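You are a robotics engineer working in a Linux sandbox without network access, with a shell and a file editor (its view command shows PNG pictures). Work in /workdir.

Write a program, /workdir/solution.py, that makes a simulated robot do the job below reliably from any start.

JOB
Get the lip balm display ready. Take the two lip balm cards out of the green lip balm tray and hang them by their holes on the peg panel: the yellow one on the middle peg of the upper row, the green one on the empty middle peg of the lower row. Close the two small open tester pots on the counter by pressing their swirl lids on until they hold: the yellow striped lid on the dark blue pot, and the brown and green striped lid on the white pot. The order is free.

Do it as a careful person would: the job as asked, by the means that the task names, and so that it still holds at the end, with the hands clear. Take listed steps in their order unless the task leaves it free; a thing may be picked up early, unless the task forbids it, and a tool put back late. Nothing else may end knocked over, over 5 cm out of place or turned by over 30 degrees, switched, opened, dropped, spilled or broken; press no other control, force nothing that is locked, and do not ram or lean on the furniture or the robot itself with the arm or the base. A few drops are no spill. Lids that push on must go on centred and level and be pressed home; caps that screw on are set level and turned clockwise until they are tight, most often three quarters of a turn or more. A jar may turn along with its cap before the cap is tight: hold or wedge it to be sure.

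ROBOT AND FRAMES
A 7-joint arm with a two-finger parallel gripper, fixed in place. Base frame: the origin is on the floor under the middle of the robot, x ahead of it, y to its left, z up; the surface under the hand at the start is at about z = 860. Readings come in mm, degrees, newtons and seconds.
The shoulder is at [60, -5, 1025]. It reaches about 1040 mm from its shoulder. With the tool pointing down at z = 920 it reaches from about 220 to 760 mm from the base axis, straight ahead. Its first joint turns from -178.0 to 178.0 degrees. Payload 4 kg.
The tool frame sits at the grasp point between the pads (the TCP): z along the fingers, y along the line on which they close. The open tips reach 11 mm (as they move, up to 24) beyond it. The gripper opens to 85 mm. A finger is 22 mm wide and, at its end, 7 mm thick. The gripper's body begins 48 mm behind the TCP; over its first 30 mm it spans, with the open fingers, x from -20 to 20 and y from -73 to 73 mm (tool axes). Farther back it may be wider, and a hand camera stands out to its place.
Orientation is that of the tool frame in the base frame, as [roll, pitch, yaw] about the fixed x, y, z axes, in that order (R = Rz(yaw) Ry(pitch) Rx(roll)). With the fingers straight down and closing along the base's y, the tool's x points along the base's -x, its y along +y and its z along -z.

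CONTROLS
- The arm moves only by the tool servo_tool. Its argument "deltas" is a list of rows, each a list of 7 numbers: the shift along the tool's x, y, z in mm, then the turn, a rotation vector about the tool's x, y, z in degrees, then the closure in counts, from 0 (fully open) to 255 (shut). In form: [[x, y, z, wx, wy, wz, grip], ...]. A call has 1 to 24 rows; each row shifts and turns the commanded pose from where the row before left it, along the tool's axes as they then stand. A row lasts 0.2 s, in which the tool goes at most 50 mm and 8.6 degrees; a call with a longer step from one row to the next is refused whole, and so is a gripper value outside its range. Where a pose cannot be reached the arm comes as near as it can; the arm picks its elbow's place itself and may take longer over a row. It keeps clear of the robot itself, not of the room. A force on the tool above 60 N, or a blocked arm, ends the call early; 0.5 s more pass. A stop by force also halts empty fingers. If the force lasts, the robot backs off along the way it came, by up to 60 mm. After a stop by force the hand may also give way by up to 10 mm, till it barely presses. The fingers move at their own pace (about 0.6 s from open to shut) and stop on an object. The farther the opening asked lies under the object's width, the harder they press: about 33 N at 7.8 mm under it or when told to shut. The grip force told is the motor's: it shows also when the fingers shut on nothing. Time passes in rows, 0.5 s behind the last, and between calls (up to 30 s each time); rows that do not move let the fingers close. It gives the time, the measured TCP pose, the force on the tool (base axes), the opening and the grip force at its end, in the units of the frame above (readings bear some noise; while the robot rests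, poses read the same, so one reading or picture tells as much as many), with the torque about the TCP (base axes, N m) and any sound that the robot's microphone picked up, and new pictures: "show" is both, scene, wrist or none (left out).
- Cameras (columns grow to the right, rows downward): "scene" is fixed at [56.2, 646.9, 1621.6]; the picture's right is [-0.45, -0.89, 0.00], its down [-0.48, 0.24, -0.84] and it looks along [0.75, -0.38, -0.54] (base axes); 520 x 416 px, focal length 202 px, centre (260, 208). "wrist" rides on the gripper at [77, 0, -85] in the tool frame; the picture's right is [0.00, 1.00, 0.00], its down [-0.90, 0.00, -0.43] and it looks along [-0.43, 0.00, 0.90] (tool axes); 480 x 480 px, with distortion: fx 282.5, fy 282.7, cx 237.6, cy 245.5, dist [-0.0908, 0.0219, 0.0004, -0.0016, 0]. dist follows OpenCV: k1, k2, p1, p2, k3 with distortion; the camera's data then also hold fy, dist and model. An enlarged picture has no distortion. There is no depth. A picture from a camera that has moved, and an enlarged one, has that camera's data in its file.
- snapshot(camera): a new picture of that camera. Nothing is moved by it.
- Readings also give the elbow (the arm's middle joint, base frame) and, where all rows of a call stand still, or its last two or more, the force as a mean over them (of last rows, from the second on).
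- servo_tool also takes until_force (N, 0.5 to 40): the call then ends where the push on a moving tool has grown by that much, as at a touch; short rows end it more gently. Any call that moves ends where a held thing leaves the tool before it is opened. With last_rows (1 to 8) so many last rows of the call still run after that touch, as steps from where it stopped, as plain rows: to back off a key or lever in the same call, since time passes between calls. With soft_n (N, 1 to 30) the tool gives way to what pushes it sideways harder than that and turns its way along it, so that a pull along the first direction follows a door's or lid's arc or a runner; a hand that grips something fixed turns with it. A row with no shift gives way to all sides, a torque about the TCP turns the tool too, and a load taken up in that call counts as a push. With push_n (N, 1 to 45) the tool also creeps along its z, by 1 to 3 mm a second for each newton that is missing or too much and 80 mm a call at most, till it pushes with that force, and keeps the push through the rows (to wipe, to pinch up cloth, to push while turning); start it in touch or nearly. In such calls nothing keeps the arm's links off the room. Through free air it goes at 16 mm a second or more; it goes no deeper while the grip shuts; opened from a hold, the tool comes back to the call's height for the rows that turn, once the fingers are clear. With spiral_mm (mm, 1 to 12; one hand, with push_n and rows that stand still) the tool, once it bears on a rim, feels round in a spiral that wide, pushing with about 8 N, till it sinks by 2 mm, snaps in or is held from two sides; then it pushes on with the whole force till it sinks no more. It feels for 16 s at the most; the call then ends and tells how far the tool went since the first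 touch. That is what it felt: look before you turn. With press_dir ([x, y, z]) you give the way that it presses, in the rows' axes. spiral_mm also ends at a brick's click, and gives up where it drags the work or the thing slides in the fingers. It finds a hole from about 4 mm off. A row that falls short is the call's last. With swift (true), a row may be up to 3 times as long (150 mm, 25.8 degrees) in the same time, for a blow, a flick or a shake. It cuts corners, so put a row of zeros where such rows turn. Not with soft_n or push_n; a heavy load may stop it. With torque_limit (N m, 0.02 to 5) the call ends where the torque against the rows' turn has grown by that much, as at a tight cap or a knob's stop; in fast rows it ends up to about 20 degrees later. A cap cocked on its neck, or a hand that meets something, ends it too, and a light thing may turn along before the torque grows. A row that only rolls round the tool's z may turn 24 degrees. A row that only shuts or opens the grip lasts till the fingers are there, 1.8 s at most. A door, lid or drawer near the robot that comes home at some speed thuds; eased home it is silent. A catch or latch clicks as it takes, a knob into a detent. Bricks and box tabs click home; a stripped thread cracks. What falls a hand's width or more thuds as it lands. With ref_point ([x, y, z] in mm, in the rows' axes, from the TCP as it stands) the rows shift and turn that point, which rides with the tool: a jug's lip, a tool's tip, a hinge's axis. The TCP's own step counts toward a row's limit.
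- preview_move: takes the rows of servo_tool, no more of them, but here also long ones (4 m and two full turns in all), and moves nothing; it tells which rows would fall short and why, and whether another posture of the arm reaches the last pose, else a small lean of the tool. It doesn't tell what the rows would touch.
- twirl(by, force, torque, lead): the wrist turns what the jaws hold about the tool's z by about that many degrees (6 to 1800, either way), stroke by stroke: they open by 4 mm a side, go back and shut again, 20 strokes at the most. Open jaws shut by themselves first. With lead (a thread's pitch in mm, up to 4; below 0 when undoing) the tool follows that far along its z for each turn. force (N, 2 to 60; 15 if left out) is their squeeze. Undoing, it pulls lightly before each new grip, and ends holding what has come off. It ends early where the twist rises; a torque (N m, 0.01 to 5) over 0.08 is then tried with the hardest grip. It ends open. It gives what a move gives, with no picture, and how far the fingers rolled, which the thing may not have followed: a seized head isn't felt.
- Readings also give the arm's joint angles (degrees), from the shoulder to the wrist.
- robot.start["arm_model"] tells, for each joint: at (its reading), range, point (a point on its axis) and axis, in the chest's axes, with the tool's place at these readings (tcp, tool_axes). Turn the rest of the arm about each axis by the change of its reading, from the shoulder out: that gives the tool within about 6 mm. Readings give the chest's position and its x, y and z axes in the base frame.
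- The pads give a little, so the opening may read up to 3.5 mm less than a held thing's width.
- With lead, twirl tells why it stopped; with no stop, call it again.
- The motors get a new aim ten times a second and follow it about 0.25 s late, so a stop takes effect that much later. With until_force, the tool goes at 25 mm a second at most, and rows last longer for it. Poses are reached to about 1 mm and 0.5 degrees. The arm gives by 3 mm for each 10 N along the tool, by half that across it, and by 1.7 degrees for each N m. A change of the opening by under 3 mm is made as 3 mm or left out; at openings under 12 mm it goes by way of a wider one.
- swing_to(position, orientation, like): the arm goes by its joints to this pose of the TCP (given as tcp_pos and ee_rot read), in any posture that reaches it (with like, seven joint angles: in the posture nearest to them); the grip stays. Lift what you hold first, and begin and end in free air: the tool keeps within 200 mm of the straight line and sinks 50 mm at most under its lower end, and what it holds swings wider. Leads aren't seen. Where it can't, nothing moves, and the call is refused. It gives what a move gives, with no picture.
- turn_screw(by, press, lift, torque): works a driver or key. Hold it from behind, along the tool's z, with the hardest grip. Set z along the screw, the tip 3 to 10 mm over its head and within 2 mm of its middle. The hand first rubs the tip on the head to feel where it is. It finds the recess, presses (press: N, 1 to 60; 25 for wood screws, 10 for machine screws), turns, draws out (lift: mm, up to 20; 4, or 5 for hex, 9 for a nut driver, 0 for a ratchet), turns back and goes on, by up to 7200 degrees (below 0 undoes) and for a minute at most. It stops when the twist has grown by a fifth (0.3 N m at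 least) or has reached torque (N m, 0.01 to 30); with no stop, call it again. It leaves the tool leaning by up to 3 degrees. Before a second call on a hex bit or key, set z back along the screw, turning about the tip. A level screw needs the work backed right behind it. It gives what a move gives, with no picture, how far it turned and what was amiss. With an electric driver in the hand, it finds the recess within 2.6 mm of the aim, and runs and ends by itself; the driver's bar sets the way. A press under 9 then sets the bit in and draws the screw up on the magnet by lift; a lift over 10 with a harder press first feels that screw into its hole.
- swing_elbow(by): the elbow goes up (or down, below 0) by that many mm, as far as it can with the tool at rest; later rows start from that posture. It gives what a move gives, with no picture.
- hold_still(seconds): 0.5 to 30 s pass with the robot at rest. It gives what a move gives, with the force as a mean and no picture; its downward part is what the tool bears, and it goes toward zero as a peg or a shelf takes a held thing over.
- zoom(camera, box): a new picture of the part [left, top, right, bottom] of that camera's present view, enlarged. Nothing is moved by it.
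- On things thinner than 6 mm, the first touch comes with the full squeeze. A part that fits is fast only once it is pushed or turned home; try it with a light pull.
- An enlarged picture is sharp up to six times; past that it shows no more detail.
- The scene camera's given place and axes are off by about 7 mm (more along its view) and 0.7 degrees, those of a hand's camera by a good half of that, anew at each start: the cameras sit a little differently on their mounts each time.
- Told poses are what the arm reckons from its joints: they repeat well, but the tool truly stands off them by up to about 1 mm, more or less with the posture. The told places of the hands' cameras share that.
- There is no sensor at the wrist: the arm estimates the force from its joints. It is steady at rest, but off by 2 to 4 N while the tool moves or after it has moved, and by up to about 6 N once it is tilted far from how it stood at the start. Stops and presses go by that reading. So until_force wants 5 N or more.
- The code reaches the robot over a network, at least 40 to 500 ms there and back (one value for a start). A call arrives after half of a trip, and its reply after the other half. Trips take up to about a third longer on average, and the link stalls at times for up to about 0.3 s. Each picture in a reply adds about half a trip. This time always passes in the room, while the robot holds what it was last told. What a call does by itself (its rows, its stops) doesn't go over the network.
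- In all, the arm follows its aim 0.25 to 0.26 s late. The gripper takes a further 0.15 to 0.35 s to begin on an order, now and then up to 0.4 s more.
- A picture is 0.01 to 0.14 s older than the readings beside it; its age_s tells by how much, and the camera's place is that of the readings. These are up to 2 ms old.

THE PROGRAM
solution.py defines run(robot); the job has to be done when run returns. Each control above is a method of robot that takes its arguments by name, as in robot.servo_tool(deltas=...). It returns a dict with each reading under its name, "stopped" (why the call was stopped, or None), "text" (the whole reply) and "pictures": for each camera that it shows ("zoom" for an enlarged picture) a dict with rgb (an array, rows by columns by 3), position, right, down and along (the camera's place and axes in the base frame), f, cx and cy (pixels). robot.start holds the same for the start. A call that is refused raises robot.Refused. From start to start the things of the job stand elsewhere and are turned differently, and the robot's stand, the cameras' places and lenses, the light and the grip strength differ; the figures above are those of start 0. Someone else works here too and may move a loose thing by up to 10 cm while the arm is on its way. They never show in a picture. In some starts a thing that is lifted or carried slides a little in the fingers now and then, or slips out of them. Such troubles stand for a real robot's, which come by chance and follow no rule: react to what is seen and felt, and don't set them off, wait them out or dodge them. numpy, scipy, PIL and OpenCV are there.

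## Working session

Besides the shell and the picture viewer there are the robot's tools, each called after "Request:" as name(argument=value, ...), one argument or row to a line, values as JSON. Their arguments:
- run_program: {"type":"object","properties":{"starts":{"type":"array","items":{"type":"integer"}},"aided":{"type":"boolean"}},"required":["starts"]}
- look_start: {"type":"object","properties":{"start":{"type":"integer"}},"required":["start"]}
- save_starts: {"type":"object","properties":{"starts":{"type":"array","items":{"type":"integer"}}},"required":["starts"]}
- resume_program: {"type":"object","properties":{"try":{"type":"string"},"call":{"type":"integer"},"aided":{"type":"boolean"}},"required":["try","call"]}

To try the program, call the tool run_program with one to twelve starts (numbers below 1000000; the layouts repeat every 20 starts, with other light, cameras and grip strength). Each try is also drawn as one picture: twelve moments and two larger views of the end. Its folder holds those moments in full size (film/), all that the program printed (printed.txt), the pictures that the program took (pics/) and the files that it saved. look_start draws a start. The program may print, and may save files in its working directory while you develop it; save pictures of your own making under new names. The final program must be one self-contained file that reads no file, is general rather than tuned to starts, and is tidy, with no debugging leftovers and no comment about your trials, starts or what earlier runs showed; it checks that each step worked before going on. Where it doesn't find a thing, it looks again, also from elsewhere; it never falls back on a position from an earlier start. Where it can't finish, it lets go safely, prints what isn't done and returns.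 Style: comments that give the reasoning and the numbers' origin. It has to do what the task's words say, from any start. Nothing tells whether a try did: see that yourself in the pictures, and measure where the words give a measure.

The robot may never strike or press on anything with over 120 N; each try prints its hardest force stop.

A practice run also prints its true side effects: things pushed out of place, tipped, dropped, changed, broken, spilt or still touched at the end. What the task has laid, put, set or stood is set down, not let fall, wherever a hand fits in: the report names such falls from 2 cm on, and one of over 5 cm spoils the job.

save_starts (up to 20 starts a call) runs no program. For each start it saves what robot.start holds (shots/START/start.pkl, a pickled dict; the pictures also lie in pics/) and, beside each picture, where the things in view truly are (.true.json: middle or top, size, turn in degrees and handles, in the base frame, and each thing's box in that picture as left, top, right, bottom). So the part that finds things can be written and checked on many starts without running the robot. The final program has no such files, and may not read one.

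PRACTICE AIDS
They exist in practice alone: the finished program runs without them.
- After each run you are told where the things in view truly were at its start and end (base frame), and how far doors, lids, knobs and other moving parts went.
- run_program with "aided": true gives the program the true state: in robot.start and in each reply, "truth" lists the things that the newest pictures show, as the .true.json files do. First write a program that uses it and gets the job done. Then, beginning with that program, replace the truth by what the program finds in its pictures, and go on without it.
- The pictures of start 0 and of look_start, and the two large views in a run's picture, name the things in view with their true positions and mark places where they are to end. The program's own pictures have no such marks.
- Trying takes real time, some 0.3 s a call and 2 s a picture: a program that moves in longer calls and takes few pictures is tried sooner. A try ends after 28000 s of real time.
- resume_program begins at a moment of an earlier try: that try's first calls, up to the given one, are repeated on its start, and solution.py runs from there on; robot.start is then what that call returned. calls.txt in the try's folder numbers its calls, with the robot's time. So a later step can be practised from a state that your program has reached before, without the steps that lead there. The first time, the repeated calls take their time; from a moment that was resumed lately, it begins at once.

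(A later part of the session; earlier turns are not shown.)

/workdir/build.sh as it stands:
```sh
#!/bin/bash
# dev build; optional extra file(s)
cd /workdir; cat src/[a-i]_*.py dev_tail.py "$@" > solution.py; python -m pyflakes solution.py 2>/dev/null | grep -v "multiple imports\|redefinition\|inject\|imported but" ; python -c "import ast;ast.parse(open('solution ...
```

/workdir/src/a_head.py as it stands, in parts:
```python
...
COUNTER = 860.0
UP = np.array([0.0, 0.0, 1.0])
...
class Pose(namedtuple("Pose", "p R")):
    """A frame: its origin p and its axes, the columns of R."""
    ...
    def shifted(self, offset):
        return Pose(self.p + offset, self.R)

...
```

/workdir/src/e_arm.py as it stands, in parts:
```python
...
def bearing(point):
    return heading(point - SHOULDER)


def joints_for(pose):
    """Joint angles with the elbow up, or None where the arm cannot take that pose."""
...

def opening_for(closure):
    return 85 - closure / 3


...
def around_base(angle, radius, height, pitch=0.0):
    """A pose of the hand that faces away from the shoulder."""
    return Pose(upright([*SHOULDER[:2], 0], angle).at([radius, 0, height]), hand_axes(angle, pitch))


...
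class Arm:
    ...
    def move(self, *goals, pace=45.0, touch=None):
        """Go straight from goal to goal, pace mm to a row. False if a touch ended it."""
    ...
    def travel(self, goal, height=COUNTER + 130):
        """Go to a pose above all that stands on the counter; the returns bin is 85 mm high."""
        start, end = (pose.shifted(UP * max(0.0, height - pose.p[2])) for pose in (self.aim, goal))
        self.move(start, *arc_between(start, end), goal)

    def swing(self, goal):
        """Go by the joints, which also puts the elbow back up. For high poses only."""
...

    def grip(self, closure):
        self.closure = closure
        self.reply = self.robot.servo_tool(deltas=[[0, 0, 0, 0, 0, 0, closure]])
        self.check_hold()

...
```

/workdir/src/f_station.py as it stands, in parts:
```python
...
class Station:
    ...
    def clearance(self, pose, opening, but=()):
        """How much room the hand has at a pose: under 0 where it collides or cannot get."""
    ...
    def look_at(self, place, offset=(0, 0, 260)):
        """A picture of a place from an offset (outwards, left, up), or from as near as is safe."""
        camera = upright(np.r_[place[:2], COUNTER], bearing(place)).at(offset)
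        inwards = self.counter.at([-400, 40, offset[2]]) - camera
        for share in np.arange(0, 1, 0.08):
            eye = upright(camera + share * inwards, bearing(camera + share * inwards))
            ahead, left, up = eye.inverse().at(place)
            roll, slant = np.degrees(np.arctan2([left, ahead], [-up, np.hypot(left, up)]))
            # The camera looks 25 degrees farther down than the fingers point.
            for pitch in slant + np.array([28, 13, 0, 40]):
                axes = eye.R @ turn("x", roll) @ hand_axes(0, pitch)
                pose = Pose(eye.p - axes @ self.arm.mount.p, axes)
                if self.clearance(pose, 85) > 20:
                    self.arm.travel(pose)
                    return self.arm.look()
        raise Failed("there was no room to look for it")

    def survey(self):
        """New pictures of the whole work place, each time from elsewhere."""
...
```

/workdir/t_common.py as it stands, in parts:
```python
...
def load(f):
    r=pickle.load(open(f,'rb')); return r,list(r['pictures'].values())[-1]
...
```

```bash
cd /workdir && cat src/g_hang.py
```

```text
# ---------------------------------------------------------------- hanging the cards

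Grasp = namedtuple("Grasp", "pose width")


def blister_grasp(spin=0, lean=0, roll=0):
    """A pose of the hand, in a card's frame, for taking it by its blister, and its width there.

    The blister is a drop, 33 mm tall and 68 mm long. Its round part, 47 mm wide, lies 24 mm
    below the card's middle. Closed on it, the finger tips are about 21.5 mm beyond the TCP.
    Their lowest corner stays 2 mm over the card.
    """
    middle, width = (-16, 68) if abs(spin) == 90 else (-24, 47)
    rise = 2 + np.abs(np.sin(np.radians([lean, roll]))) @ [11, width / 2 + 10]
    axes = hand_axes(spin, lean) @ turn("x", roll)
    return Grasp(Pose(np.array([middle, 0, rise]), axes).backed(finger_tips(width)), width)


class CardHanger:
    """Takes a card by its blister and threads it on its peg."""

    GRASP = blister_grasp()
    # The fingers come down this much wider than the blister.
    PLAY = 14

    def __init__(self, station):
        self.station, self.arm = station, station.arm
        self.pegs, self.homes = {}, {}

    def hang(self, card):
        if card not in self.pegs:
            self.pegs[card] = self.find_peg(card)
        peg, pose = self.pegs[card], self.find(card, self.station.views)
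        self.homes.setdefault(card, pose)
        grasp = self.choose_grasp(pose)
        if grasp is not self.GRASP:
            # It lies awkwardly, so it is first laid where the usual grasp has room.
            pose = self.lay_down(card, self.pick(card, pose, grasp), grasp)
            pose = self.find(card, [self.station.look_at(pose.p)])
        held = self.pick(card, pose, self.GRASP)
        try:
            self.arm.travel(self.on_tip(peg, held, -50), COUNTER)
            # A card that slips at the peg may be on it already.
            with suppress(Slipped):
                self.thread(card, peg, held)
        except Failed:
            if self.arm.holding:
                del self.pegs[card]
                self.arm.move(self.arm.aim.backed(50), pace=15)
                self.lay_down(card, held, self.GRASP)
            raise
        if not self.hangs(card, peg):
            raise Slipped("it does not hang on its peg")

    # -- finding

    def find_peg(self, card):
        """The panel's frame at the tip of the card's peg.

        The tip is seen from where the slot will be, so that the errors of arm and camera
        are the same for both and cancel.
        """
        for sides in ((-35, 0, 35), (45, 15, -25)):
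            guess, views = self.station.panel.shifted(-card.drop * UP), []
            for side in sides:
                pose = guess * TIP * upright([0, side, 10]) * upright(-SLOT) * self.GRASP.pose
                self.arm.move(pose) if views else self.arm.travel(pose)
                views.append(self.arm.zoom(guess.p, 60))
            tip, support = find_tip(views, guess)
            print(" peg", tip, support)
            if support > 0.5:
                return Pose(tip, guess.R)
            self.arm.move(self.arm.aim.backed(120))
            self.station.panel = self.station.find_panel()[0]
        raise Failed("its peg was not found")

    def measure(self, card, pose, spread):
        """The pose of a card before the fingers, near a guess, or None if it is not there."""
        views = [self.arm.look()]
        fitted, support = fit_card(views, pose, CARD_EDGES)
        if support < 0.9:
            matched = card.front.match(views, pose, spread)[0]
            fitted, support = max((fitted, support), fit_card(views, matched, CARD_EDGES), key=lambda fit: fit[1])
        print(" card", fitted.p, fitted.R[:, 0], fitted.R[:, 2], round(support, 2))
        return fitted if support > 0.6 else None

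    def spots(self, card, views):
        """Poses that the card may have on the counter, with their quality, the best first."""
        patches = [patch for view in views for patch in card.front.patches(view, COUNTER + 25, 40)]
        places = [place for _, place in sorted(patches, key=lambda patch: -patch[0]) if self.station.within(place)]
        found = []
        for place in apart(places, 60)[:5]:
            pose, quality = search_card(card, views, place)
            if pose and COUNTER - 15 < pose.p[2] < COUNTER + 120:
                print(" spot", pose.p, pose.R[:, 0], pose.R[:, 2], round(quality, 2))
                found.append((pose, quality))
                if quality > 0.75:
                    break
        return sorted(found, key=lambda fit: -fit[1])

    def find(self, card, views):
        """Look closely at the likeliest places, and survey anew if it is at none of them."""
        for again in range(3):
            for rough, _ in self.spots(card, self.station.survey() if again else views)[:2]:
                facing = turn("z", -bearing(rough.p)) @ (rough.R[:, 2] + UP)
                seen = []
                # A second picture, from nearer the base, settles what the first leaves in doubt.
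                for offset, needed in (([0, 0, 0], 0.85), ([-90, 50, -20], 0.62)):
                    seen.append(self.station.look_at(rough.p, 260 * facing / length(facing) + offset))
                    for pose, quality in self.spots(card, seen)[:1]:
                        if quality > needed:
                            return pose
        raise Failed("it was not found")

    # -- handling

    def room(self, pose, grasp):
        """The hand's clearance at a card and lifted from it."""
        return min(self.station.clearance((pose * grasp.pose).shifted(up * UP), grasp.width + self.PLAY)
                   for up in (0, 50, 110))

    def choose_grasp(self, pose):
        """The usual grasp if it has room, else the one with most room and least slant."""
        print(" room", self.room(pose, self.GRASP))
        if self.room(pose, self.GRASP) > 2:
            return self.GRASP
        options = []
        spins = (0, 25, -25, 45, -45, 90, -90, 135, -135, 155, -155, 180)
        for angles in product(spins, (0, 20, -20, 45, -45), (0, 15, -15)):
            room = self.room(pose, blister_grasp(*angles))
            # The drop's pointed end gives the worst hold.
            effort = 6 * abs(np.sin(np.radians(angles[0]))) + np.abs(angles) @ [0.01, 0.04, 0.2]
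            options.append((min(room, 12) - effort, room, angles))
        _, room, angles = max(options)
        print(" grasp", angles, room)
        if room < -4:
            raise Failed("it lies where the hand has no room")
        return blister_grasp(*angles) if any(angles) else self.GRASP

    def pick(self, card, pose, grasp):
        """Take the card and lift it clear; returns its pose in the tool's frame."""
        arm, walls = self.arm, self.station.walls()
        arm.let_go(closure_for(grasp.width + self.PLAY))
        arm.travel((pose * grasp.pose).backed(55))
        for distance in (4, 0):
            # Someone may move the card meanwhile; the usual grasp keeps it in view on the way down.
            if grasp is self.GRASP:
                pose = self.measure(card, pose, [2, 2, 2, 2, 2, 2])
            if not pose or not arm.move((pose * grasp.pose).backed(distance), pace=15, touch=8) and distance:
                raise Failed("it was not where it had been seen")
        arm.grip(closure_for(grasp.width - (4 if grasp is self.GRASP else 0)))
        self.tighten()
        held = arm.pose.inverse() * pose
        # Up over the nearest walls, then out from under the pegs.
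        top = walls[np.linalg.norm(walls - pose.p, axis=1) < 130, 2].max(initial=COUNTER + 40)
        lifted = arm.aim.shifted((top + 20 - pose.at(WHOLE_CARD[:, 0])[:, 2].min()) * UP)
        under = max(0.0, self.station.panel.inverse().at(pose.p)[0] + 130)
        arm.move(lifted, lifted.shifted(-under * self.station.panel.R[:, 0]))
        self.tighten()
        return held

    def tighten(self):
        """Hold firmly, but under the 24 N at which the blister cracks.

        The least step of the fingers is 3 mm, and the force grows with how far the opening
        asked lies under the blister's width.
        """
        arm = self.arm
        while arm.closure < 160:
            force, squeeze = arm.reply["gripper_force"], arm.reply["grip_width"] - opening_for(arm.closure)
            if squeeze > 1 and force > 7 and force * (1 + 3.2 / squeeze) > 20:
                break
            arm.grip(arm.closure + 9)
        arm.holding = True
        arm.check_hold()

    def lay_down(self, card, held, grasp):
        """Lay a held card where it came from, or on a free part of the counter; returns where."""
        arm, home = self.arm, self.homes[card]
        spots = [upright(place + UP, bearing(place) + aside)
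                 for place in self.station.free_places(home.p, 85)[:8] for aside in (0, 60, -60, 120, -120)]
        for spot in [home] + spots:
            if min(self.room(spot, grasp), self.room(spot, self.GRASP)) > 2:
                arm.travel((spot * held.inverse()).shifted(20 * UP), COUNTER + 160)
                arm.move(arm.aim.shifted(-26 * UP), pace=4, touch=5)
                arm.let_go(closure_for(grasp.width + self.PLAY))
                arm.move(arm.aim.backed(50))
                return spot
        raise Failed("there was no room to lay it down")

    @staticmethod
    def slot_at(peg, held, ahead, down, pitch=90 - BEND):
        """The hand's pose that has the slot so far beyond and below the peg's tip."""
        return peg * Pose(np.array([ahead, 0, -down]), turn("y", -pitch)) * upright(-SLOT) * held.inverse()

    def on_tip(self, peg, held, depth):
        return self.slot_at(peg, held, depth * np.cos(np.radians(BEND)), depth * np.sin(np.radians(BEND)))

    def thread(self, card, peg, held):
        arm = self.arm

        def slot_seen():
            """The slot's place in the tip's frame. The card may have slid in the fingers."""
            nonlocal held
            self.tighten()
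            pose = self.measure(card, arm.pose * held, [3, 3, 2, 4, 4, 4])
            if not pose:
                raise Failed("it was not seen in the fingers")
            held = arm.pose.inverse() * pose
            print(" slot", (peg * TIP).inverse().at(pose.at(SLOT)), held.p)
            return (peg * TIP).inverse().at(pose.at(SLOT))

        for _ in range(4):
            arm.move(self.on_tip(peg, held, -14), pace=20)
            slot_seen()
            # What the arm lacks of its aim now, it will still lack 2 cm farther on.
            lag = arm.aim.p - arm.pose.p
            arm.move(*(self.on_tip(peg, held, depth).shifted(lag) for depth in (-7, 7)), pace=7)
            # A tip that misses the slot holds the card back. The slot leaves the rod
            # 2 mm above and below, and 11 mm to each side.
            above, aside, before = slot_seen()
            if before < -3.5 and abs(above) < 3 and abs(aside) < 11:
                # Down the bent end, then 3 cm along the level rod, 7.4 mm under the tip.
                arm.move(self.on_tip(peg, held, 13).shifted(lag),
                         self.slot_at(peg, held, 40, 7.4, 65).shifted(lag), pace=7)
                return
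        raise Failed("its hole did not go over the peg")

    def hangs(self, card, peg):
        """Let go, draw back and see whether the rod runs through the card's slot."""
        self.arm.let_go(closure_for(self.GRASP.width + self.PLAY))
        viewpoint = self.slot_at(peg, self.GRASP.pose.inverse(), 40, 7.4, 65).backed(70)
        self.arm.move(self.arm.aim.backed(50), viewpoint, pace=25)
        hanging = peg * Pose(np.array([40, 0, -9.5]), turn("y", -90)) * upright(-SLOT)
        for _ in range(3):
            pose = self.measure(card, hanging, [3, 5, 15, 6, 12, 5])
            if pose:
                ahead, aside, up = peg.inverse().at(pose.at(SLOT))
                print(" hangs", ahead, aside, up)
                if 5 < ahead < 90 and abs(aside) < 14 and abs(up + 9.5) < 7:
                    return True
            self.arm.move(self.arm.aim.shifted(peg.R @ [-15, 0, 10]))
        return False
```

```bash
cd /workdir && cat src/h_close.py src/i_run.py; cat dev_tail.py x7.py t_common.py show.py lg.sh
```

```text
# ---------------------------------------------------------------- closing the pots

class PotCloser:
    """Takes a lid by its rim, sets it on its pot and presses it home from above."""

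    # The closure for an opening of 52 mm; lids and pots are 32 mm wide.
    OPEN = 100
    # Heights of the lid's rim over the counter: carried, on the pot's neck, and home.
    CARRIED, ON_NECK, HOME = 18.0, 13.0, 9.4

    def __init__(self, station):
        self.station, self.arm, self.places = station, station.arm, station.places

    def close(self, lid, pot):
        arm, places = self.arm, self.places
        self.locate(lid)
        try:
            # After a slip the lid may be on its pot already, hiding it.
            if pot in places and length(places[lid] - places[pot]) < 20:
                grasp, snapped = self.choose_grasps([lid], (lid, pot))[0].shifted(self.HOME * UP), False
                arm.let_go(self.OPEN)
                arm.travel(grasp.shifted(35 * UP))
            else:
                grasp = self.put_on(lid, pot)
                snapped = self.press(grasp)
            if not self.holds(lid, grasp, snapped):
                self.put_aside(lid, pot, self.station.free_places(places[pot], 60, (lid,))[0])
                raise Failed("the lid did not hold")
            self.set_down(lid, grasp.shifted(-2 * UP))
        except Slipped:
            places[lid] = self.under_tips(arm.pose)
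            raise

    # -- finding

    def locate(self, kind):
        """Look closely at the likeliest places, and survey anew if it is at none of them."""
        station = self.station
        for again in range(3):
            if again:
                station.survey()
            last_seen = [self.places.pop(kind)] if kind in self.places else []
            for centre in apart(last_seen + station.spots(kind, station.views), 40)[:3]:
                for place in station.spots(kind, [station.look_at(centre, (40, 0, 240))])[:2]:
                    view = self.arm.zoom(place, 70)
                    place, support = fit_round(view, LID_EDGES if kind.is_lid else POT_EDGES, place, 12)
                    print(" round", kind.name, place, round(support, 2), getattr(identify_round(view, place), "name", None))
                    if support > 0.6 and identify_round(view, place) is kind:
                        self.places[kind] = place
                        return
        raise Failed(f"the {kind.name} was not found")

    # -- handling

    @staticmethod
    def rim_grasp(place, yaw, lean):
        """Closed on a lid the finger tips are 23.5 mm beyond the TCP; they end 2.7 mm over its rim."""
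        return Pose(place + 2.7 * UP, hand_axes(yaw, -lean)).backed(23.5)

    @staticmethod
    def under_tips(pose):
        return np.r_[pose.at([0, 0, 23.5])[:2], COUNTER]

    def choose_grasps(self, kinds, but=()):
        """Poses of the hand at lids or pots, turned to where the fingers have room.

        Near the base the hand has to lean back. It leans alike at all, so the lid stays level.
        """
        for lean in (0, 6, 12, 18):
            grasps = []
            for kind in kinds:
                place, options = self.places[kind], []
                for aside in range(-120, 121, 15):
                    pose = self.rim_grasp(place, bearing(place) + aside, lean)
                    room = min(self.station.clearance(pose.shifted(up * UP), 52, (kind, *but)) for up in (0, 100))
                    options += [(min(room, 15) - abs(aside) / 60, pose)] if room > -3 else []
                grasps += [max(options, key=lambda option: option[0])[1]] if options else []
            if len(grasps) == len(kinds):
                return grasps
        raise Failed("the hand has no room at the lid or the pot")

    def put_on(self, lid, pot):
        """Leave the lid over the pot's neck; returns the pose for holding it there."""
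        self.locate(pot)
        at_lid, at_pot = self.choose_grasps([lid, pot])
        held = self.pick(lid, at_lid)
        self.carry(at_pot.shifted(self.CARRIED * UP), (lid, pot))
        try:
            self.enter(pot, held)
        except Failed:
            if self.arm.holding:
                self.put_aside(lid, pot, self.places[lid])
            raise
        self.places[lid] = self.places[pot]
        self.arm.let_go(self.OPEN)
        return self.arm.pose.shifted((self.HOME - self.rim_height(held)) * UP)

    def pick(self, lid, grasp):
        """Take the lid; returns its pose in the tool's frame."""
        arm, place = self.arm, self.places[lid]
        arm.let_go(self.OPEN)
        arm.travel(grasp.shifted(45 * UP))
        # Someone may move the lid meanwhile, so it is looked at before each step.
        for step in ("down", "shut"):
            seen, support = fit_round(arm.zoom(place + 10 * UP, 50), LID_EDGES, place, 4)
            print(" lid", seen, round(support, 2))
            if support < 0.55 or step == "down" and not arm.move(grasp.shifted(seen - place), pace=10, touch=8):
                raise Failed("the lid was not where it had been seen")
        arm.take()
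        seen, support = fit_round(arm.zoom(seen + 10 * UP, 50), LID_EDGES, seen, 5)
        print(" gripped", seen, round(support, 2))
        held = arm.pose.inverse() * upright(seen, heading(arm.pose.R[:, 0]))
        arm.move(arm.aim.shifted(self.CARRIED * UP), pace=10)
        return held

    def carry(self, goal, but):
        """Go no higher than the things on the way call for."""
        ends = [self.arm.aim, goal]
        way = arc_between(*ends, spacing=15)
        # The lid stands out 5 mm from the fingers.
        needed = min(9.0, *(self.station.clearance(pose, 32, but) - 0.5 for pose in ends))
        for rise in (0, 15, 30, 60, 110):
            if all(self.station.clearance(pose.shifted(rise * UP), 32, but) > needed for pose in way):
                break
        print(" carry", rise)
        self.arm.travel(goal, goal.p[2] + rise)

    def rim_height(self, held):
        return self.arm.pose.at(held.p)[2] - COUNTER

    def enter(self, pot, held):
        """Set the lid over the pot's neck, which takes it only within 0.7 mm of the middle.

        Camera and arm are together about that far off, so light taps feel for the place.
        The height of a tap tells whether the lid went in; a miss rules out its spot.
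        """
        arm = self.arm
        errors = grid(span(2.4, 0.2), span(2.4, 0.2), [0])
        odds = np.exp(-0.5 * (errors ** 2).sum(1) / 0.7 ** 2)
        for _ in range(20):
            expected = arm.pose.at(held.p)
            view = arm.zoom(expected, 50)
            rim, rim_support = fit_round(view, LID_EDGES, expected, 3)
            place, support = fit_round(view, POT_WALL, self.places[pot], 2)
            if support < 0.7:
                place, support = fit_round(view, POT_WALL, self.places[pot], 8)
            print(" enter", rim - expected, round(rim_support, 2), place, round(support, 2))
            if support < 0.55:
                raise Failed("the pot was not where it had been seen")
            if rim_support < 0.4 or length(rim - expected) > 1.3:
                raise Failed("the lid slid in the fingers")
            self.places[pot] = place
            centred = arm.pose.p + place + (self.ON_NECK + 2.5) * UP - rim
            goal = centred + errors[np.argmax(odds)]
            # The joints stick by up to 0.6 mm, so it is the measured pose that is steered.
            for _ in range(3):
                over = arm.aim.shifted(goal - arm.pose.p)
                arm.move(over.shifted(3 * UP), over, pace=6)
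                if length((goal - arm.pose.p)[:2]) < 0.5:
                    break
            tried = (arm.pose.p - centred) * [1, 1, 0]
            arm.move(arm.aim.shifted((self.HOME - 4 - self.rim_height(held)) * UP), pace=1.5, touch=5)
            print(" tap", round(self.rim_height(held), 1), errors[np.argmax(odds)], tried)
            if self.rim_height(held) < self.ON_NECK - 1.2:
                return
            odds *= 1 - 0.85 * np.exp(-(np.linalg.norm(errors - tried, axis=1) / 0.7) ** 4)
        raise Failed("the lid did not go over the pot's neck")

    def press(self, grasp):
        """Press on the lid's tip, 27 mm over its rim, with the shut fingers; True if it snaps.

        Pushed by its flanks, it would slide in the grip. Each step adds about 7 N; lids take
        45 N at most, and one that gives way by more than its seat allows has tipped.
        """
        arm, snapped = self.arm, False
        arm.move(grasp.shifted(34 * UP), pace=15)
        arm.grip(255)
        arm.move(grasp.shifted(18 * UP), pace=3, touch=5)
        touched = arm.pose.p[2]
        for _ in range(10):
            snapped = "snap" in arm.heard
            if snapped or arm.reply["ft_force"][2] > 46 or arm.pose.p[2] < touched - 5:
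                break
            arm.move(arm.aim.shifted(-3.5 * UP), pace=2)
        arm.move(grasp.shifted(34 * UP), pace=15)
        arm.grip(self.OPEN)
        return snapped

    def holds(self, lid, grasp, snapped):
        """A light pull: a lid that holds takes its pot along."""
        arm = self.arm
        if not arm.move(grasp, pace=10, touch=8):
            raise Failed("something was in the fingers' way")
        arm.take()
        before, place = arm.pose, self.under_tips(arm.pose)
        arm.move(arm.aim.shifted(12 * UP), pace=6)
        view = arm.zoom(place + 15 * UP, 50)
        left, lifted = (fit_round(view, POT_WALL, at, 2.5)[1] for at in (place, place + arm.pose.p - before.p))
        print(" holds", left, lifted, snapped)
        # Under its lid the white pot may be hard to make out; left behind, it is plain to see.
        return lifted > left or snapped and left < 0.7

    def put_aside(self, lid, pot, place):
        """Take a held lid off the pot and set it down."""
        arm = self.arm
        arm.move(arm.aim.shifted(6 * UP))
        self.places[lid] = place
        goal = self.choose_grasps([lid])[0]
        self.carry(goal.shifted((self.CARRIED + 6) * UP), (lid,))
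        self.set_down(lid, goal.shifted(-2 * UP))

    def set_down(self, lid, lowest):
        arm = self.arm
        arm.move(lowest, pace=4, touch=5)
        self.places[lid] = self.under_tips(arm.pose)
        arm.let_go(self.OPEN)
        arm.move(arm.aim.shifted(60 * UP), pace=20)


# ---------------------------------------------------------------- the job

def attempt(station, step, things, tries=6):
    """Do one step, starting it afresh after each mishap. Returns why it failed, or None."""
    arm, mishap = station.arm, None
    for _ in range(tries):
        try:
            if isinstance(mishap, Slipped) and isinstance(things[0], Card):
                station.survey()
            return step(*things)
        except (Failed, arm.robot.Refused) as failure:
            mishap = failure
            print(f"{things[0].name}: {mishap}")
            arm.withdraw()
    return mishap


def run(robot):
    arm = Arm(robot)
    try:
        station = Station(arm)
    except Failed as failure:
        print(f"Nothing is done: {failure}.")
        return
    hanger, closer = CardHanger(station), PotCloser(station)
    # The upper card goes first, so that nothing is carried over the lower one.
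    steps = [("hang the yellow card", hanger.hang, (YELLOW_CARD,)),
             ("hang the green card", hanger.hang, (GREEN_CARD,)),
             ("close the dark blue pot", closer.close, (YELLOW_LID, BLUE_POT)),
             ("close the white pot", closer.close, (GREEN_LID, WHITE_POT))]
    for name, step, things in steps:
        failure = attempt(station, step, things)
        print(f"Not done: {name} ({failure})." if failure else f"Done: {name}.")
    with suppress(Failed):
        arm.travel(around_base(0, 400, 1200, 22))


# ======== development harness (not part of the final program)
import sys, pickle, traceback, time
np.set_printoptions(precision=1, suppress=True, linewidth=200)
class Spy:
    def __init__(s, robot):
        s.r = robot; s.start = robot.start; s.Refused = robot.Refused; s.n = 0; s.arm = robot.start; s.T = {}; s.see(robot.start); s.hook = None
    def see(s, r):
        for t in r.get('truth', []):
            c = t.get('centre', t.get('top'))
            if t['name'].endswith('lip balm') and c[2] > 1000: continue
            s.T[t['name']] = t
    def __getattr__(s, name):
        def call(**k):
            if s.hook: k = s.hook(name, k) or k
            r = getattr(s.r, name)(**k); s.n += 1; s.see(r)
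            who = [f.name for f in traceback.extract_stack()[:-1] if f.name not in ('move', 'look', 'zoom', 'snapshot', 'grip', 'let_go', 'travel', 'swing', '<listcomp>', '<genexpr>')][-1]
            if 'tcp_pos' in r:
                s.arm = r
                print(f"  {s.n} {who} {name[:5]} t{r['time_s']} p{r['tcp_pos']} r{r['ee_rot']} F{r['ft_force']} w{r['grip_width']} g{r['gripper_force']} q{np.round(r['joint angles']).astype(int).tolist()}", (r['stopped'] or '')[:70], 'HEARD ' + r['heard'] if r.get('heard') else '', 'SHORT' if 'short' in r['text'] else '')
            if r.get('pictures'):
                d = dict(r); d['arm'] = {k: s.arm[k] for k in ('tcp_pos', 'ee_rot', 'grip_width', 'joint angles')}
                pickle.dump(d, open('%03d_%s.pkl' % (s.n, who), 'wb')); print(f'  {s.n} {who} {name}')
            return r
        return call
_run = run
def run(robot):
    global SPY
    out = open('log.txt', 'w', buffering=1); sys.stdout = out; SPY = Spy(robot)
    if 'inject' in globals(): inject(SPY)
    try: _run(SPY)
    except Exception: traceback.print_exc(file=out)
    finally: sys.stdout = sys.__stdout__; out.close()
    print(''.join([l for l in open('log.txt') if not l.startswith(' ')][-4:])[-200:], 'calls', SPY.n, 't', SPY.arm['time_s'])
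# drop loop for cards
DROPS=4
def _run(robot):
    arm=Arm(robot); station=Station(arm); hanger=CardHanger(station)
    rng=np.random.default_rng(int(abs(robot.start['pictures']['wrist']['rgb'].sum()))%100000); left=[0]; name=['']
    move=Arm.move; plan_=[None]
    def hook(n,k):
        st=[f.name for f in traceback.extract_stack()]
        if n=='servo_tool' and left[0]>0 and arm.holding and 'travel' in st and st[st.index('travel')-1]=='hang':
            rows=k['deltas']; i=len(rows) if rng.random()<.45 else int(rng.integers(1,len(rows))); left[0]-=1
            rows=rows[:i]+[[*r[:6],80] for r in rows[i:i+2]]
            rows=rows[:22]+[[0,0,0,0,0,0,80]]*(2 if i>=len(rows) else 0)
            print('DROP at row',i,'of',len(k['deltas'])); plan_[0]=True
            return dict(k,deltas=rows)
    robot.hook=hook
    sv=Station.survey
    def survey(self):
        SPY.T.pop(name[0],None); r=sv(self); t=SPY.T.get(name[0])
        print('LIES',t and (self.counter.inverse().at(t['centre']).round(),'yaw',round(t['yaw']+90-heading(self.counter.R[:,0])),'tilt',t['tilt']), 'bin',self.counter.inverse().at(self.boxes['bin'].p)[:2].round()); return r
    Station.survey=survey
    for card,nm in ((YELLOW_CARD,'lemon lip balm'),(GREEN_CARD,'mint lip balm')):
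        left[0]=DROPS; name[0]=nm
        for _ in range(DROPS+1):
            n=left[0]; f=attempt(station,hanger.hang,(card,),tries=3)
            if not f or n==left[0]: break
            station.survey()
        print('RESULT',card.name,f,'drops',DROPS-left[0])
import glob,pickle,os,re
for f in sorted(glob.glob('src/[a-i]_*.py')): exec(compile(open(f).read(),f,'exec'))
np.set_printoptions(precision=2,suppress=True,linewidth=200)
from mont import mont
def pick(run,pat):
    return [f for f in sorted(glob.glob(f'runs/{run}/*.pkl'),key=lambda f:int(re.match(r'\d*',os.path.basename(f))[0] or 0)) if re.search(pat,os.path.basename(f))]
def load(f):
    r=pickle.load(open(f,'rb')); return r,list(r['pictures'].values())[-1]
RUNS=[os.path.basename(r) for r in sorted(glob.glob('runs/020_*'))]+['015_start%d'%i for i in (1,2,8,18)]
def mount_of(run):
    ms=[]
    for f in pick(run,'cardgrip|lidgrip|cardpre|lidpre|cardhover|lidhover|fingers' if run<'021' else '.'):
        r,c=load(f); ms.append(tool_pose(r['arm']).inverse()*Pose(np.array(c['position']),np.column_stack([c['right'],c['down'],c['along']])))
    return Pose(np.median([m.p for m in ms],0),Rotation.from_matrix([m.R for m in ms]).mean().as_matrix())
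def truth(r,name,low=True):
    return [t for t in r['truth'] if t['name']==name and (t.get('centre',t.get('top'))[2]<1000 or not low)]
def draw(v,*pts,gain=200,size=None):
    im=np.clip(v.rgb*gain,0,255).astype(np.uint8)[:,:,::-1].copy(); k=1
    if size: k=size/im.shape[0]; im=cv2.resize(im,None,fx=k,fy=k,interpolation=cv2.INTER_CUBIC if k>1 else cv2.INTER_AREA)
    for P,col in zip(pts,((0,0,255),(255,0,0),(0,255,255),(255,0,255))):
        P=np.array(P); P=P[:,0] if P.ndim==3 else P
        for u,w in (v.pixels(P)+.5)*k-.5: cv2.circle(im,(int(round(u*4)),int(round(w*4))),5,col,-1,cv2.LINE_AA,2)
    return im
_c={}
def cal(run):
    if run not in _c:
        m=mount_of(run); pics=[load(f)[1] for f in pick(run,'survey|_run')[:3]]
        w=find_white(pics) if 'find_white' in globals() else 200.
        _c[run]=(m,find_mount_error(pics,m),w)
    return _c[run]
def V(run,f):
    r,c=load(f); return r,View(c,*cal(run),r['arm']['grip_width'])
_mount_old=mount_of
def mount_of(run):
    if run<'029': return _mount_old(run)
    r,c=load(pick(run,'__init__')[0]); return tool_pose(r['arm']).inverse()*Pose(np.array(c['position']),np.column_stack([c['right'],c['down'],c['along']]))
def cal(run):
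    if run not in _c:
        m=mount_of(run); pics=[load(f)[1] for f in pick(run,'survey|_run|__init__')[:3]]
        _c[run]=(m,find_mount_error(pics,m),find_white(pics))
    return _c[run]
import sys
exec(open('t_common.py').read())
# usage: show.py cols size run:regex[:slice] ...
ims=[]
for a in sys.argv[3:]:
    run,pat,*sl=a.split(':',2)
    fs=pick(run,pat)
    if sl: fs=eval('fs[%s]'%sl[0]); fs=[fs] if isinstance(fs,str) else fs
    for f in fs:
        im=load(f)[1]['rgb'][...,::-1].copy(); cv2.putText(im,run[9:]+' '+os.path.basename(f)[:-4],(4,470),0,.7,(0,0,255),2); ims.append(im)
mont(ims,'v/a.png',int(sys.argv[1]),(int(sys.argv[2]),)*2)
#!/bin/bash
# lg.sh run [from] [to] : compact log
sed -n "${2:-1},${3:-\$}p" /workdir/runs/$1/log.txt | sed -E 's/ q\[[^]]*\]//; s/ servo//; s/\.[0-9]([],])/\1/g' | grep -v "snapshot$\|zoom$" | cut -c1-${W:-130}
```

```bash
cd /workdir && ls runs | tail -8; for r in 031_start100 031_start103 031_start108; do echo == $r; grep -E "^  [0-9]+ .*q\[" runs/$r/log.txt | sed -E 's/ F\[[^]]*\]//; s/ w[0-9.]+ g[0-9.]+//; s/\.[0-9]([],])/\1/g; s/ servo//' | awk '{print}' | grep -E "look_at|withdraw" | head -24 | cut -c1-150; done
```

```text
029_start24
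029_start3
029_start6
029_start8
030_start100
031_start100
031_start103
031_start108
== 031_start100
  18 look_at t39.2 p[468, 365, 1009] r[-179, -27, 41] q[26, 19, -20, 99, 12, 36, -10]   
  30 withdraw t56.6 p[696, 160, 1349] r[180, -55, 0] q[23, 16, 1, 56, 21, 57, -25]   
  31 withdraw t57.7 p[647, 160, 1383] r[180, -55, 0] q[26, 11, 1, 56, 23, 63, -26]   
  33 look_at t61.4 p[665, 145, 1094] r[165, -25, 22] q[19, 24, -2, 74, 18, 57, -8]   
  35 look_at t63.8 p[650, 371, 1093] r[165, -25, 40] q[35, 36, -7, 54, 20, 65, -7]   
  37 look_at t66.9 p[263, 337, 1093] r[165, -24, 68] q[49, -6, -19, 110, 16, 52, -10]   
  39 look_at t69.7 p[295, 36, 1094] r[166, -23, 20] q[27, -28, -3, 123, 18, 65, -17]   
  42 look_at t74.0 p[681, 43, 1093] r[-165, -25, -4] q[11, 25, 23, 74, -30, 60, 16]   
  44 look_at t76.4 p[699, 280, 1094] r[-165, -25, 15] q[26, 36, 18, 55, -29, 66, 11]   
  46 look_at t79.5 p[341, 275, 1093] r[-165, -24, 34] q[40, -6, 7, 110, -18, 53, 13]   
  48 look_at t82.5 p[292, -58, 1095] r[-166, -23, -25] q[8, -32, 20, 123, 3, 62, -13]   
  50 look_at t88.7 p[658, 62, 1012] r[-177, -21, 4] q[21, 28, 26, 83, -21, 51, 15]   
  52 look_at t91.1 p[608, 80, 987] r[165, -42, 20] q[40, 18, 33, 119, -13, 2, 16]   
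  54 look_at t93.9 p[619, 176, 996] r[169, -43, 26] q[39, 19, 23, 113, -14, 5, 16]   
  56 look_at t96.2 p[561, 184, 991] r[136, -51, 61] q[53, 21, 30, 138, -12, -38, 23]   
  59 look_at t100.6 p[673, 94, 1090] r[-179, -28, 8] q[28, 24, 30, 77, -18, 55, 13]   
  61 look_at t102.9 p[674, 326, 1091] r[180, -27, 28] q[38, 35, 22, 58, -16, 62, 9]   
  63 look_at t106.0 p[301, 305, 1090] r[179, -28, 51] q[66, -9, 12, 113, 4, 48, -3]   
  65 look_at t109.0 p[292, -12, 1090] r[180, -28, -2] q[35, -35, 12, 126, 21, 64, -31]   
  67 look_at t115.4 p[713, 116, 1000] r[-157, -4, 5] q[13, 54, 45, 40, -58, 97, 18]   
  69 look_at t118.8 p[520, 132, 953] r[164, -34, 28] q[84, 31, 83, 128, -76, 25, 77]   
  71 look_at t122.1 p[608, 73, 1006] r[176, -33, 10] q[63, 36, 84, 108, -65, 48, 56]   
  73 look_at t125.0 p[558, 90, 993] r[151, -48, 36] q[81, 39, 92, 136, -122, 36, 122]   
  75 withdraw t127.5 p[558, 90, 993] r[151, -48, 36] q[81, 38, 92, 136, -122, 36, 122]   
== 031_start103
  18 look_at t43.4 p[623, 323, 1009] r[179, -28, 30] q[21, 30, -15, 81, 13, 41, -9]   
  30 withdraw t59.7 p[657, 298, 1059] r[-178, -13, 0] q[27, 43, -5, 41, 9, 83, -30]   
  31 withdraw t61.1 p[643, 296, 1118] r[-178, -13, 0] q[28, 43, -4, 32, 9, 93, -29]   
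  33 look_at t64.9 p[714, 154, 1092] r[165, -26, 21] q[16, 32, -6, 62, 20, 61, -8]   
  35 look_at t68.2 p[705, 381, 1094] r[165, -26, 39] q[33, 46, -9, 37, 21, 72, -4]   
  37 look_at t72.3 p[317, 356, 1093] r[165, -25, 63] q[45, 1, -19, 104, 20, 51, -13]   
  39 look_at t75.3 p[341, 50, 1092] r[166, -24, 21] q[25, -21, -2, 120, 18, 59, -15]   
  41 look_at t80.9 p[620, 299, 998] r[168, -42, 37] q[33, 24, 2, 103, 34, 12, -30]   
  53 withdraw t99.2 p[746, 163, 1351] r[179, -55, -0] q[23, 24, 5, 44, 17, 59, -21]   
  54 withdraw t100.6 p[697, 163, 1384] r[179, -55, -0] q[26, 18, 6, 46, 19, 64, -22]   
  56 look_at t105.0 p[754, 54, 1089] r[-163, -37, -7] q[-6, 28, -8, 75, -14, 39, 6]   
  58 look_at t107.6 p[751, 289, 1093] r[-165, -26, 14] q[15, 46, -8, 37, -7, 71, -1]   
  60 look_at t110.9 p[391, 289, 1092] r[-165, -25, 31] q[12, 1, -19, 104, -18, 52, 12]   
  62 look_at t114.3 p[342, -45, 1092] r[-165, -24, -19] q[-14, -22, 9, 121, -15, 58, 12]   
  64 look_at t119.6 p[775, 55, 981] r[161, -15, 12] q[12, 50, -1, 47, 21, 69, -8]   
  66 look_at t121.8 p[800, 54, 964] r[156, -15, 13] q[14, 54, 1, 41, 24, 70, -8]   
  68 look_at t124.6 p[808, 125, 1009] r[170, -28, 15] q[10, 46, -6, 52, 16, 54, -7]   
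  70 look_at t127.1 p[732, 133, 996] r[151, -30, 30] q[27, 34, 9, 84, 36, 34, -24]   
  73 look_at t131.0 p[723, 103, 1089] r[-179, -28, 9] q[4, 30, -9, 65, 6, 57, -4]   
  75 look_at t133.7 p[727, 336, 1090] r[179, -28, 26] q[23, 44, -11, 40, 10, 68, -4]   
  77 look_at t137.1 p[353, 322, 1088] r[-180, -28, 47] q[25, -1, -22, 107, -1, 46, 1]   
  79 look_at t140.4 p[340, 2, 1087] r[180, -28, 0] q[0, -25, 0, 124, 0, 53, 1]   
  81 look_at t144.6 p[302, 228, 942] r[-143, -22, 18] q[30, 6, 26, 143, -71, 46, 79]   
  83 look_at t147.2 p[313, 232, 932] r[-138, -17, 16] q[26, 15, 27, 139, -71, 56, 81]   
== 031_start108
  18 look_at t47.4 p[615, -49, 1009] r[180, -28, -5] q[-10, 18, -6, 99, 4, 34, -3]   
  30 withdraw t68.2 p[634, -75, 1018] r[-178, -8, -44] q[-3, 33, 5, 66, 2, 73, -38]   
  31 withdraw t69.7 p[626, -69, 1078] r[-178, -8, -44] q[-2, 31, 5, 59, 2, 83, -38]   
  33 look_at t74.3 p[608, -331, 1093] r[165, -25, -22] q[-21, 27, 7, 70, 11, 58, -4]   
  35 look_at t77.7 p[760, -162, 1093] r[165, -26, -4] q[-6, 39, 3, 49, 12, 66, -3]   
  37 look_at t81.7 p[463, 88, 1094] r[165, -25, 21] q[15, -3, -8, 108, 18, 52, -13]   
  39 look_at t85.3 p[269, -145, 1093] r[166, -23, -24] q[-5, -26, 4, 122, 23, 66, -24]   
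  41 look_at t90.4 p[601, -63, 997] r[163, -43, 6] q[23, 15, 29, 121, 66, 3, -62]   
  53 withdraw t111.3 p[639, -342, 1349] r[-179, -54, -45] q[-15, 19, 14, 52, 13, 58, -21]   
  54 withdraw t113.0 p[604, -308, 1383] r[-179, -54, -45] q[-11, 14, 14, 52, 16, 63, -23]   
  56 look_at t118.0 p[565, -430, 1088] r[-163, -37, -53] q[-46, 24, 1, 82, -22, 37, 12]   
  58 look_at t122.0 p[729, -262, 1094] r[-165, -25, -29] q[-28, 40, -1, 48, -14, 67, 3]   
  60 look_at t126.9 p[473, -10, 1094] r[-165, -24, -11] q[-23, -3, -9, 107, -20, 53, 15]   
  62 look_at t131.9 p[201, -211, 1094] r[-165, -23, -67] q[-28, -31, 23, 123, 6, 60, -16]   
  64 look_at t139.4 p[497, -368, 1012] r[179, -18, -39] q[-19, 26, 32, 85, -19, 54, 15]   
  66 look_at t142.9 p[476, -324, 987] r[159, -39, -21] q[12, 18, 51, 122, -3, 4, 6]   
  68 look_at t147.6 p[534, -338, 1012] r[177, -18, -34] q[-18, 27, 26, 82, -13, 55, 11]   
  70 look_at t150.9 p[509, -294, 988] r[157, -37, -15] q[13, 19, 47, 119, 12, 8, -7]   
  73 look_at t155.7 p[578, -373, 1088] r[-179, -27, -35] q[-25, 26, 18, 72, -12, 55, 8]   
  75 look_at t159.1 p[744, -211, 1089] r[179, -28, -17] q[-12, 38, 13, 52, -10, 63, 5]   
  77 look_at t163.2 p[468, 40, 1090] r[-179, -28, 5] q[8, -6, 3, 110, 0, 47, 0]   
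  79 look_at t166.9 p[234, -178, 1088] r[-179, -28, -45] q[-18, -31, 11, 125, 15, 59, -21]   
  81 look_at t174.8 p[491, -304, 988] r[171, -51, -27] q[-54, 16, -25, 130, 146, 20, -142]   
  83 look_at t179.2 p[408, -233, 979] r[147, -34, -7] q[-24, 6, -12, 137, 89, 31, -83]   
```

```bash
cd /workdir && python - <<'E'
import pickle
s=pickle.load(open('shots/0/start.pkl','rb'))
import pprint; pprint.pprint(s['arm_model'],width=200)
E
```

```text
{'at': [0.26, 17.38, 16.28, 70.8, -4.81, 92.49, -164.89],
 'axis': [[0.0, 0.0, 1.0], [-0.0045, 1.0, 0.0], [-0.2987, -0.0013, -0.9543], [0.2632, 0.9611, -0.0837], [-0.9645, 0.2604, -0.0431], [0.2606, 0.9654, 0.0001], [0.0003, -0.0002, 1.0]],
 'point': [[60.0, 0.0, -128.4], [60.0, -5.4, 0.0], [122.9, -11.5, 200.8], [187.4, -5.1, 401.0], [390.1, -53.2, 409.5], [492.4, -80.6, 414.0], [492.4, -80.4, 246.6]],
 'range': [[-175.0, 175.0], [-126.0, 126.0], [-175.0, 175.0], [2.0, 145.0], [-175.0, 175.0], [-117.0, 117.0], [-175.0, 175.0]],
 'slides': [False, False, False, False, False, False, False],
 'tcp': [492.3, -80.4, 104.5],
 'tool_axes': [[-1.0, 0.0, 0.0003], [0.0, 1.0, 0.0002], [-0.0003, 0.0002, -1.0]]}
```

```bash
cd /workdir && python - <<'E'
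import re
p='src/e_arm.py'; s=open(p).read()
s=s.replace('''    def grip(self, closure):
''','''    def unwind(self):
        """Rows let the elbow drift sideways and the wrist wind up, which costs reach."""
        if abs(self.reply["joint angles"][2]) > 25:
            self.reply = self.robot.swing_elbow(by=200)
        roll, bend = self.reply["joint angles"][4:6]
        if abs(roll) > 100 or bend < 0:
            with suppress(Failed):
                self.move(self.aim.shifted(max(0.0, COUNTER + 220 - self.aim.p[2]) * UP))
            self.swing(around_base(bearing(self.aim.p), 385, 1220, 22))

    def grip(self, closure):
''')
s=s.replace('''def opening_for(closure):''','''def strain(pose):
    """By how many degrees a pose has the wrist too straight or rolled too far to move freely."""
    joints = joints_for(pose)
    return np.inf if joints is None else max(0.0, 22 - joints[5]) + max(0.0, abs(joints[4]) - 85)


def opening_for(closure):''')
open(p,'w').write(s)
p='src/f_station.py'; s=open(p).read()
s=s.replace('''                pose = Pose(eye.p - axes @ self.arm.mount.p, axes)
                if self.clearance(pose, 85) > 20:
                    self.arm.travel(pose)
''','''                pose = Pose(eye.p - axes @ self.arm.mount.p, axes)
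                # A fallen card may stand on end, 125 mm high.
                pose = pose.shifted(max(0.0, COUNTER + 140 - pose.p[2]) * UP)
                if not strain(pose) and self.clearance(pose, 85) > 20:
                    self.arm.unwind()
                    self.arm.travel(pose)
''')
open(p,'w').write(s)
p='src/g_hang.py'; s=open(p).read()
s=s.replace("if pose and COUNTER - 15 < pose.p[2] < COUNTER + 120:","if quality > 0.45 and COUNTER - 15 < pose.p[2] < COUNTER + 120:")
open(p,'w').write(s)
E
./build.sh; python show.py 3 480 '031_start100:look_at:[1,5,9]' '031_start103:look_at:[6,10,11]'
```

```text
Traceback (most recent call last):
  File "/workdir/show.py", line 8, in <module>
    if sl: fs=eval('fs[%s]'%sl[0]); fs=[fs] if isinstance(fs,str) else fs
              ~~~~^^^^^^^^^^^^^^^^
  File "<string>", line 1, in <module>
TypeError: list indices must be integers or slices, not list
```

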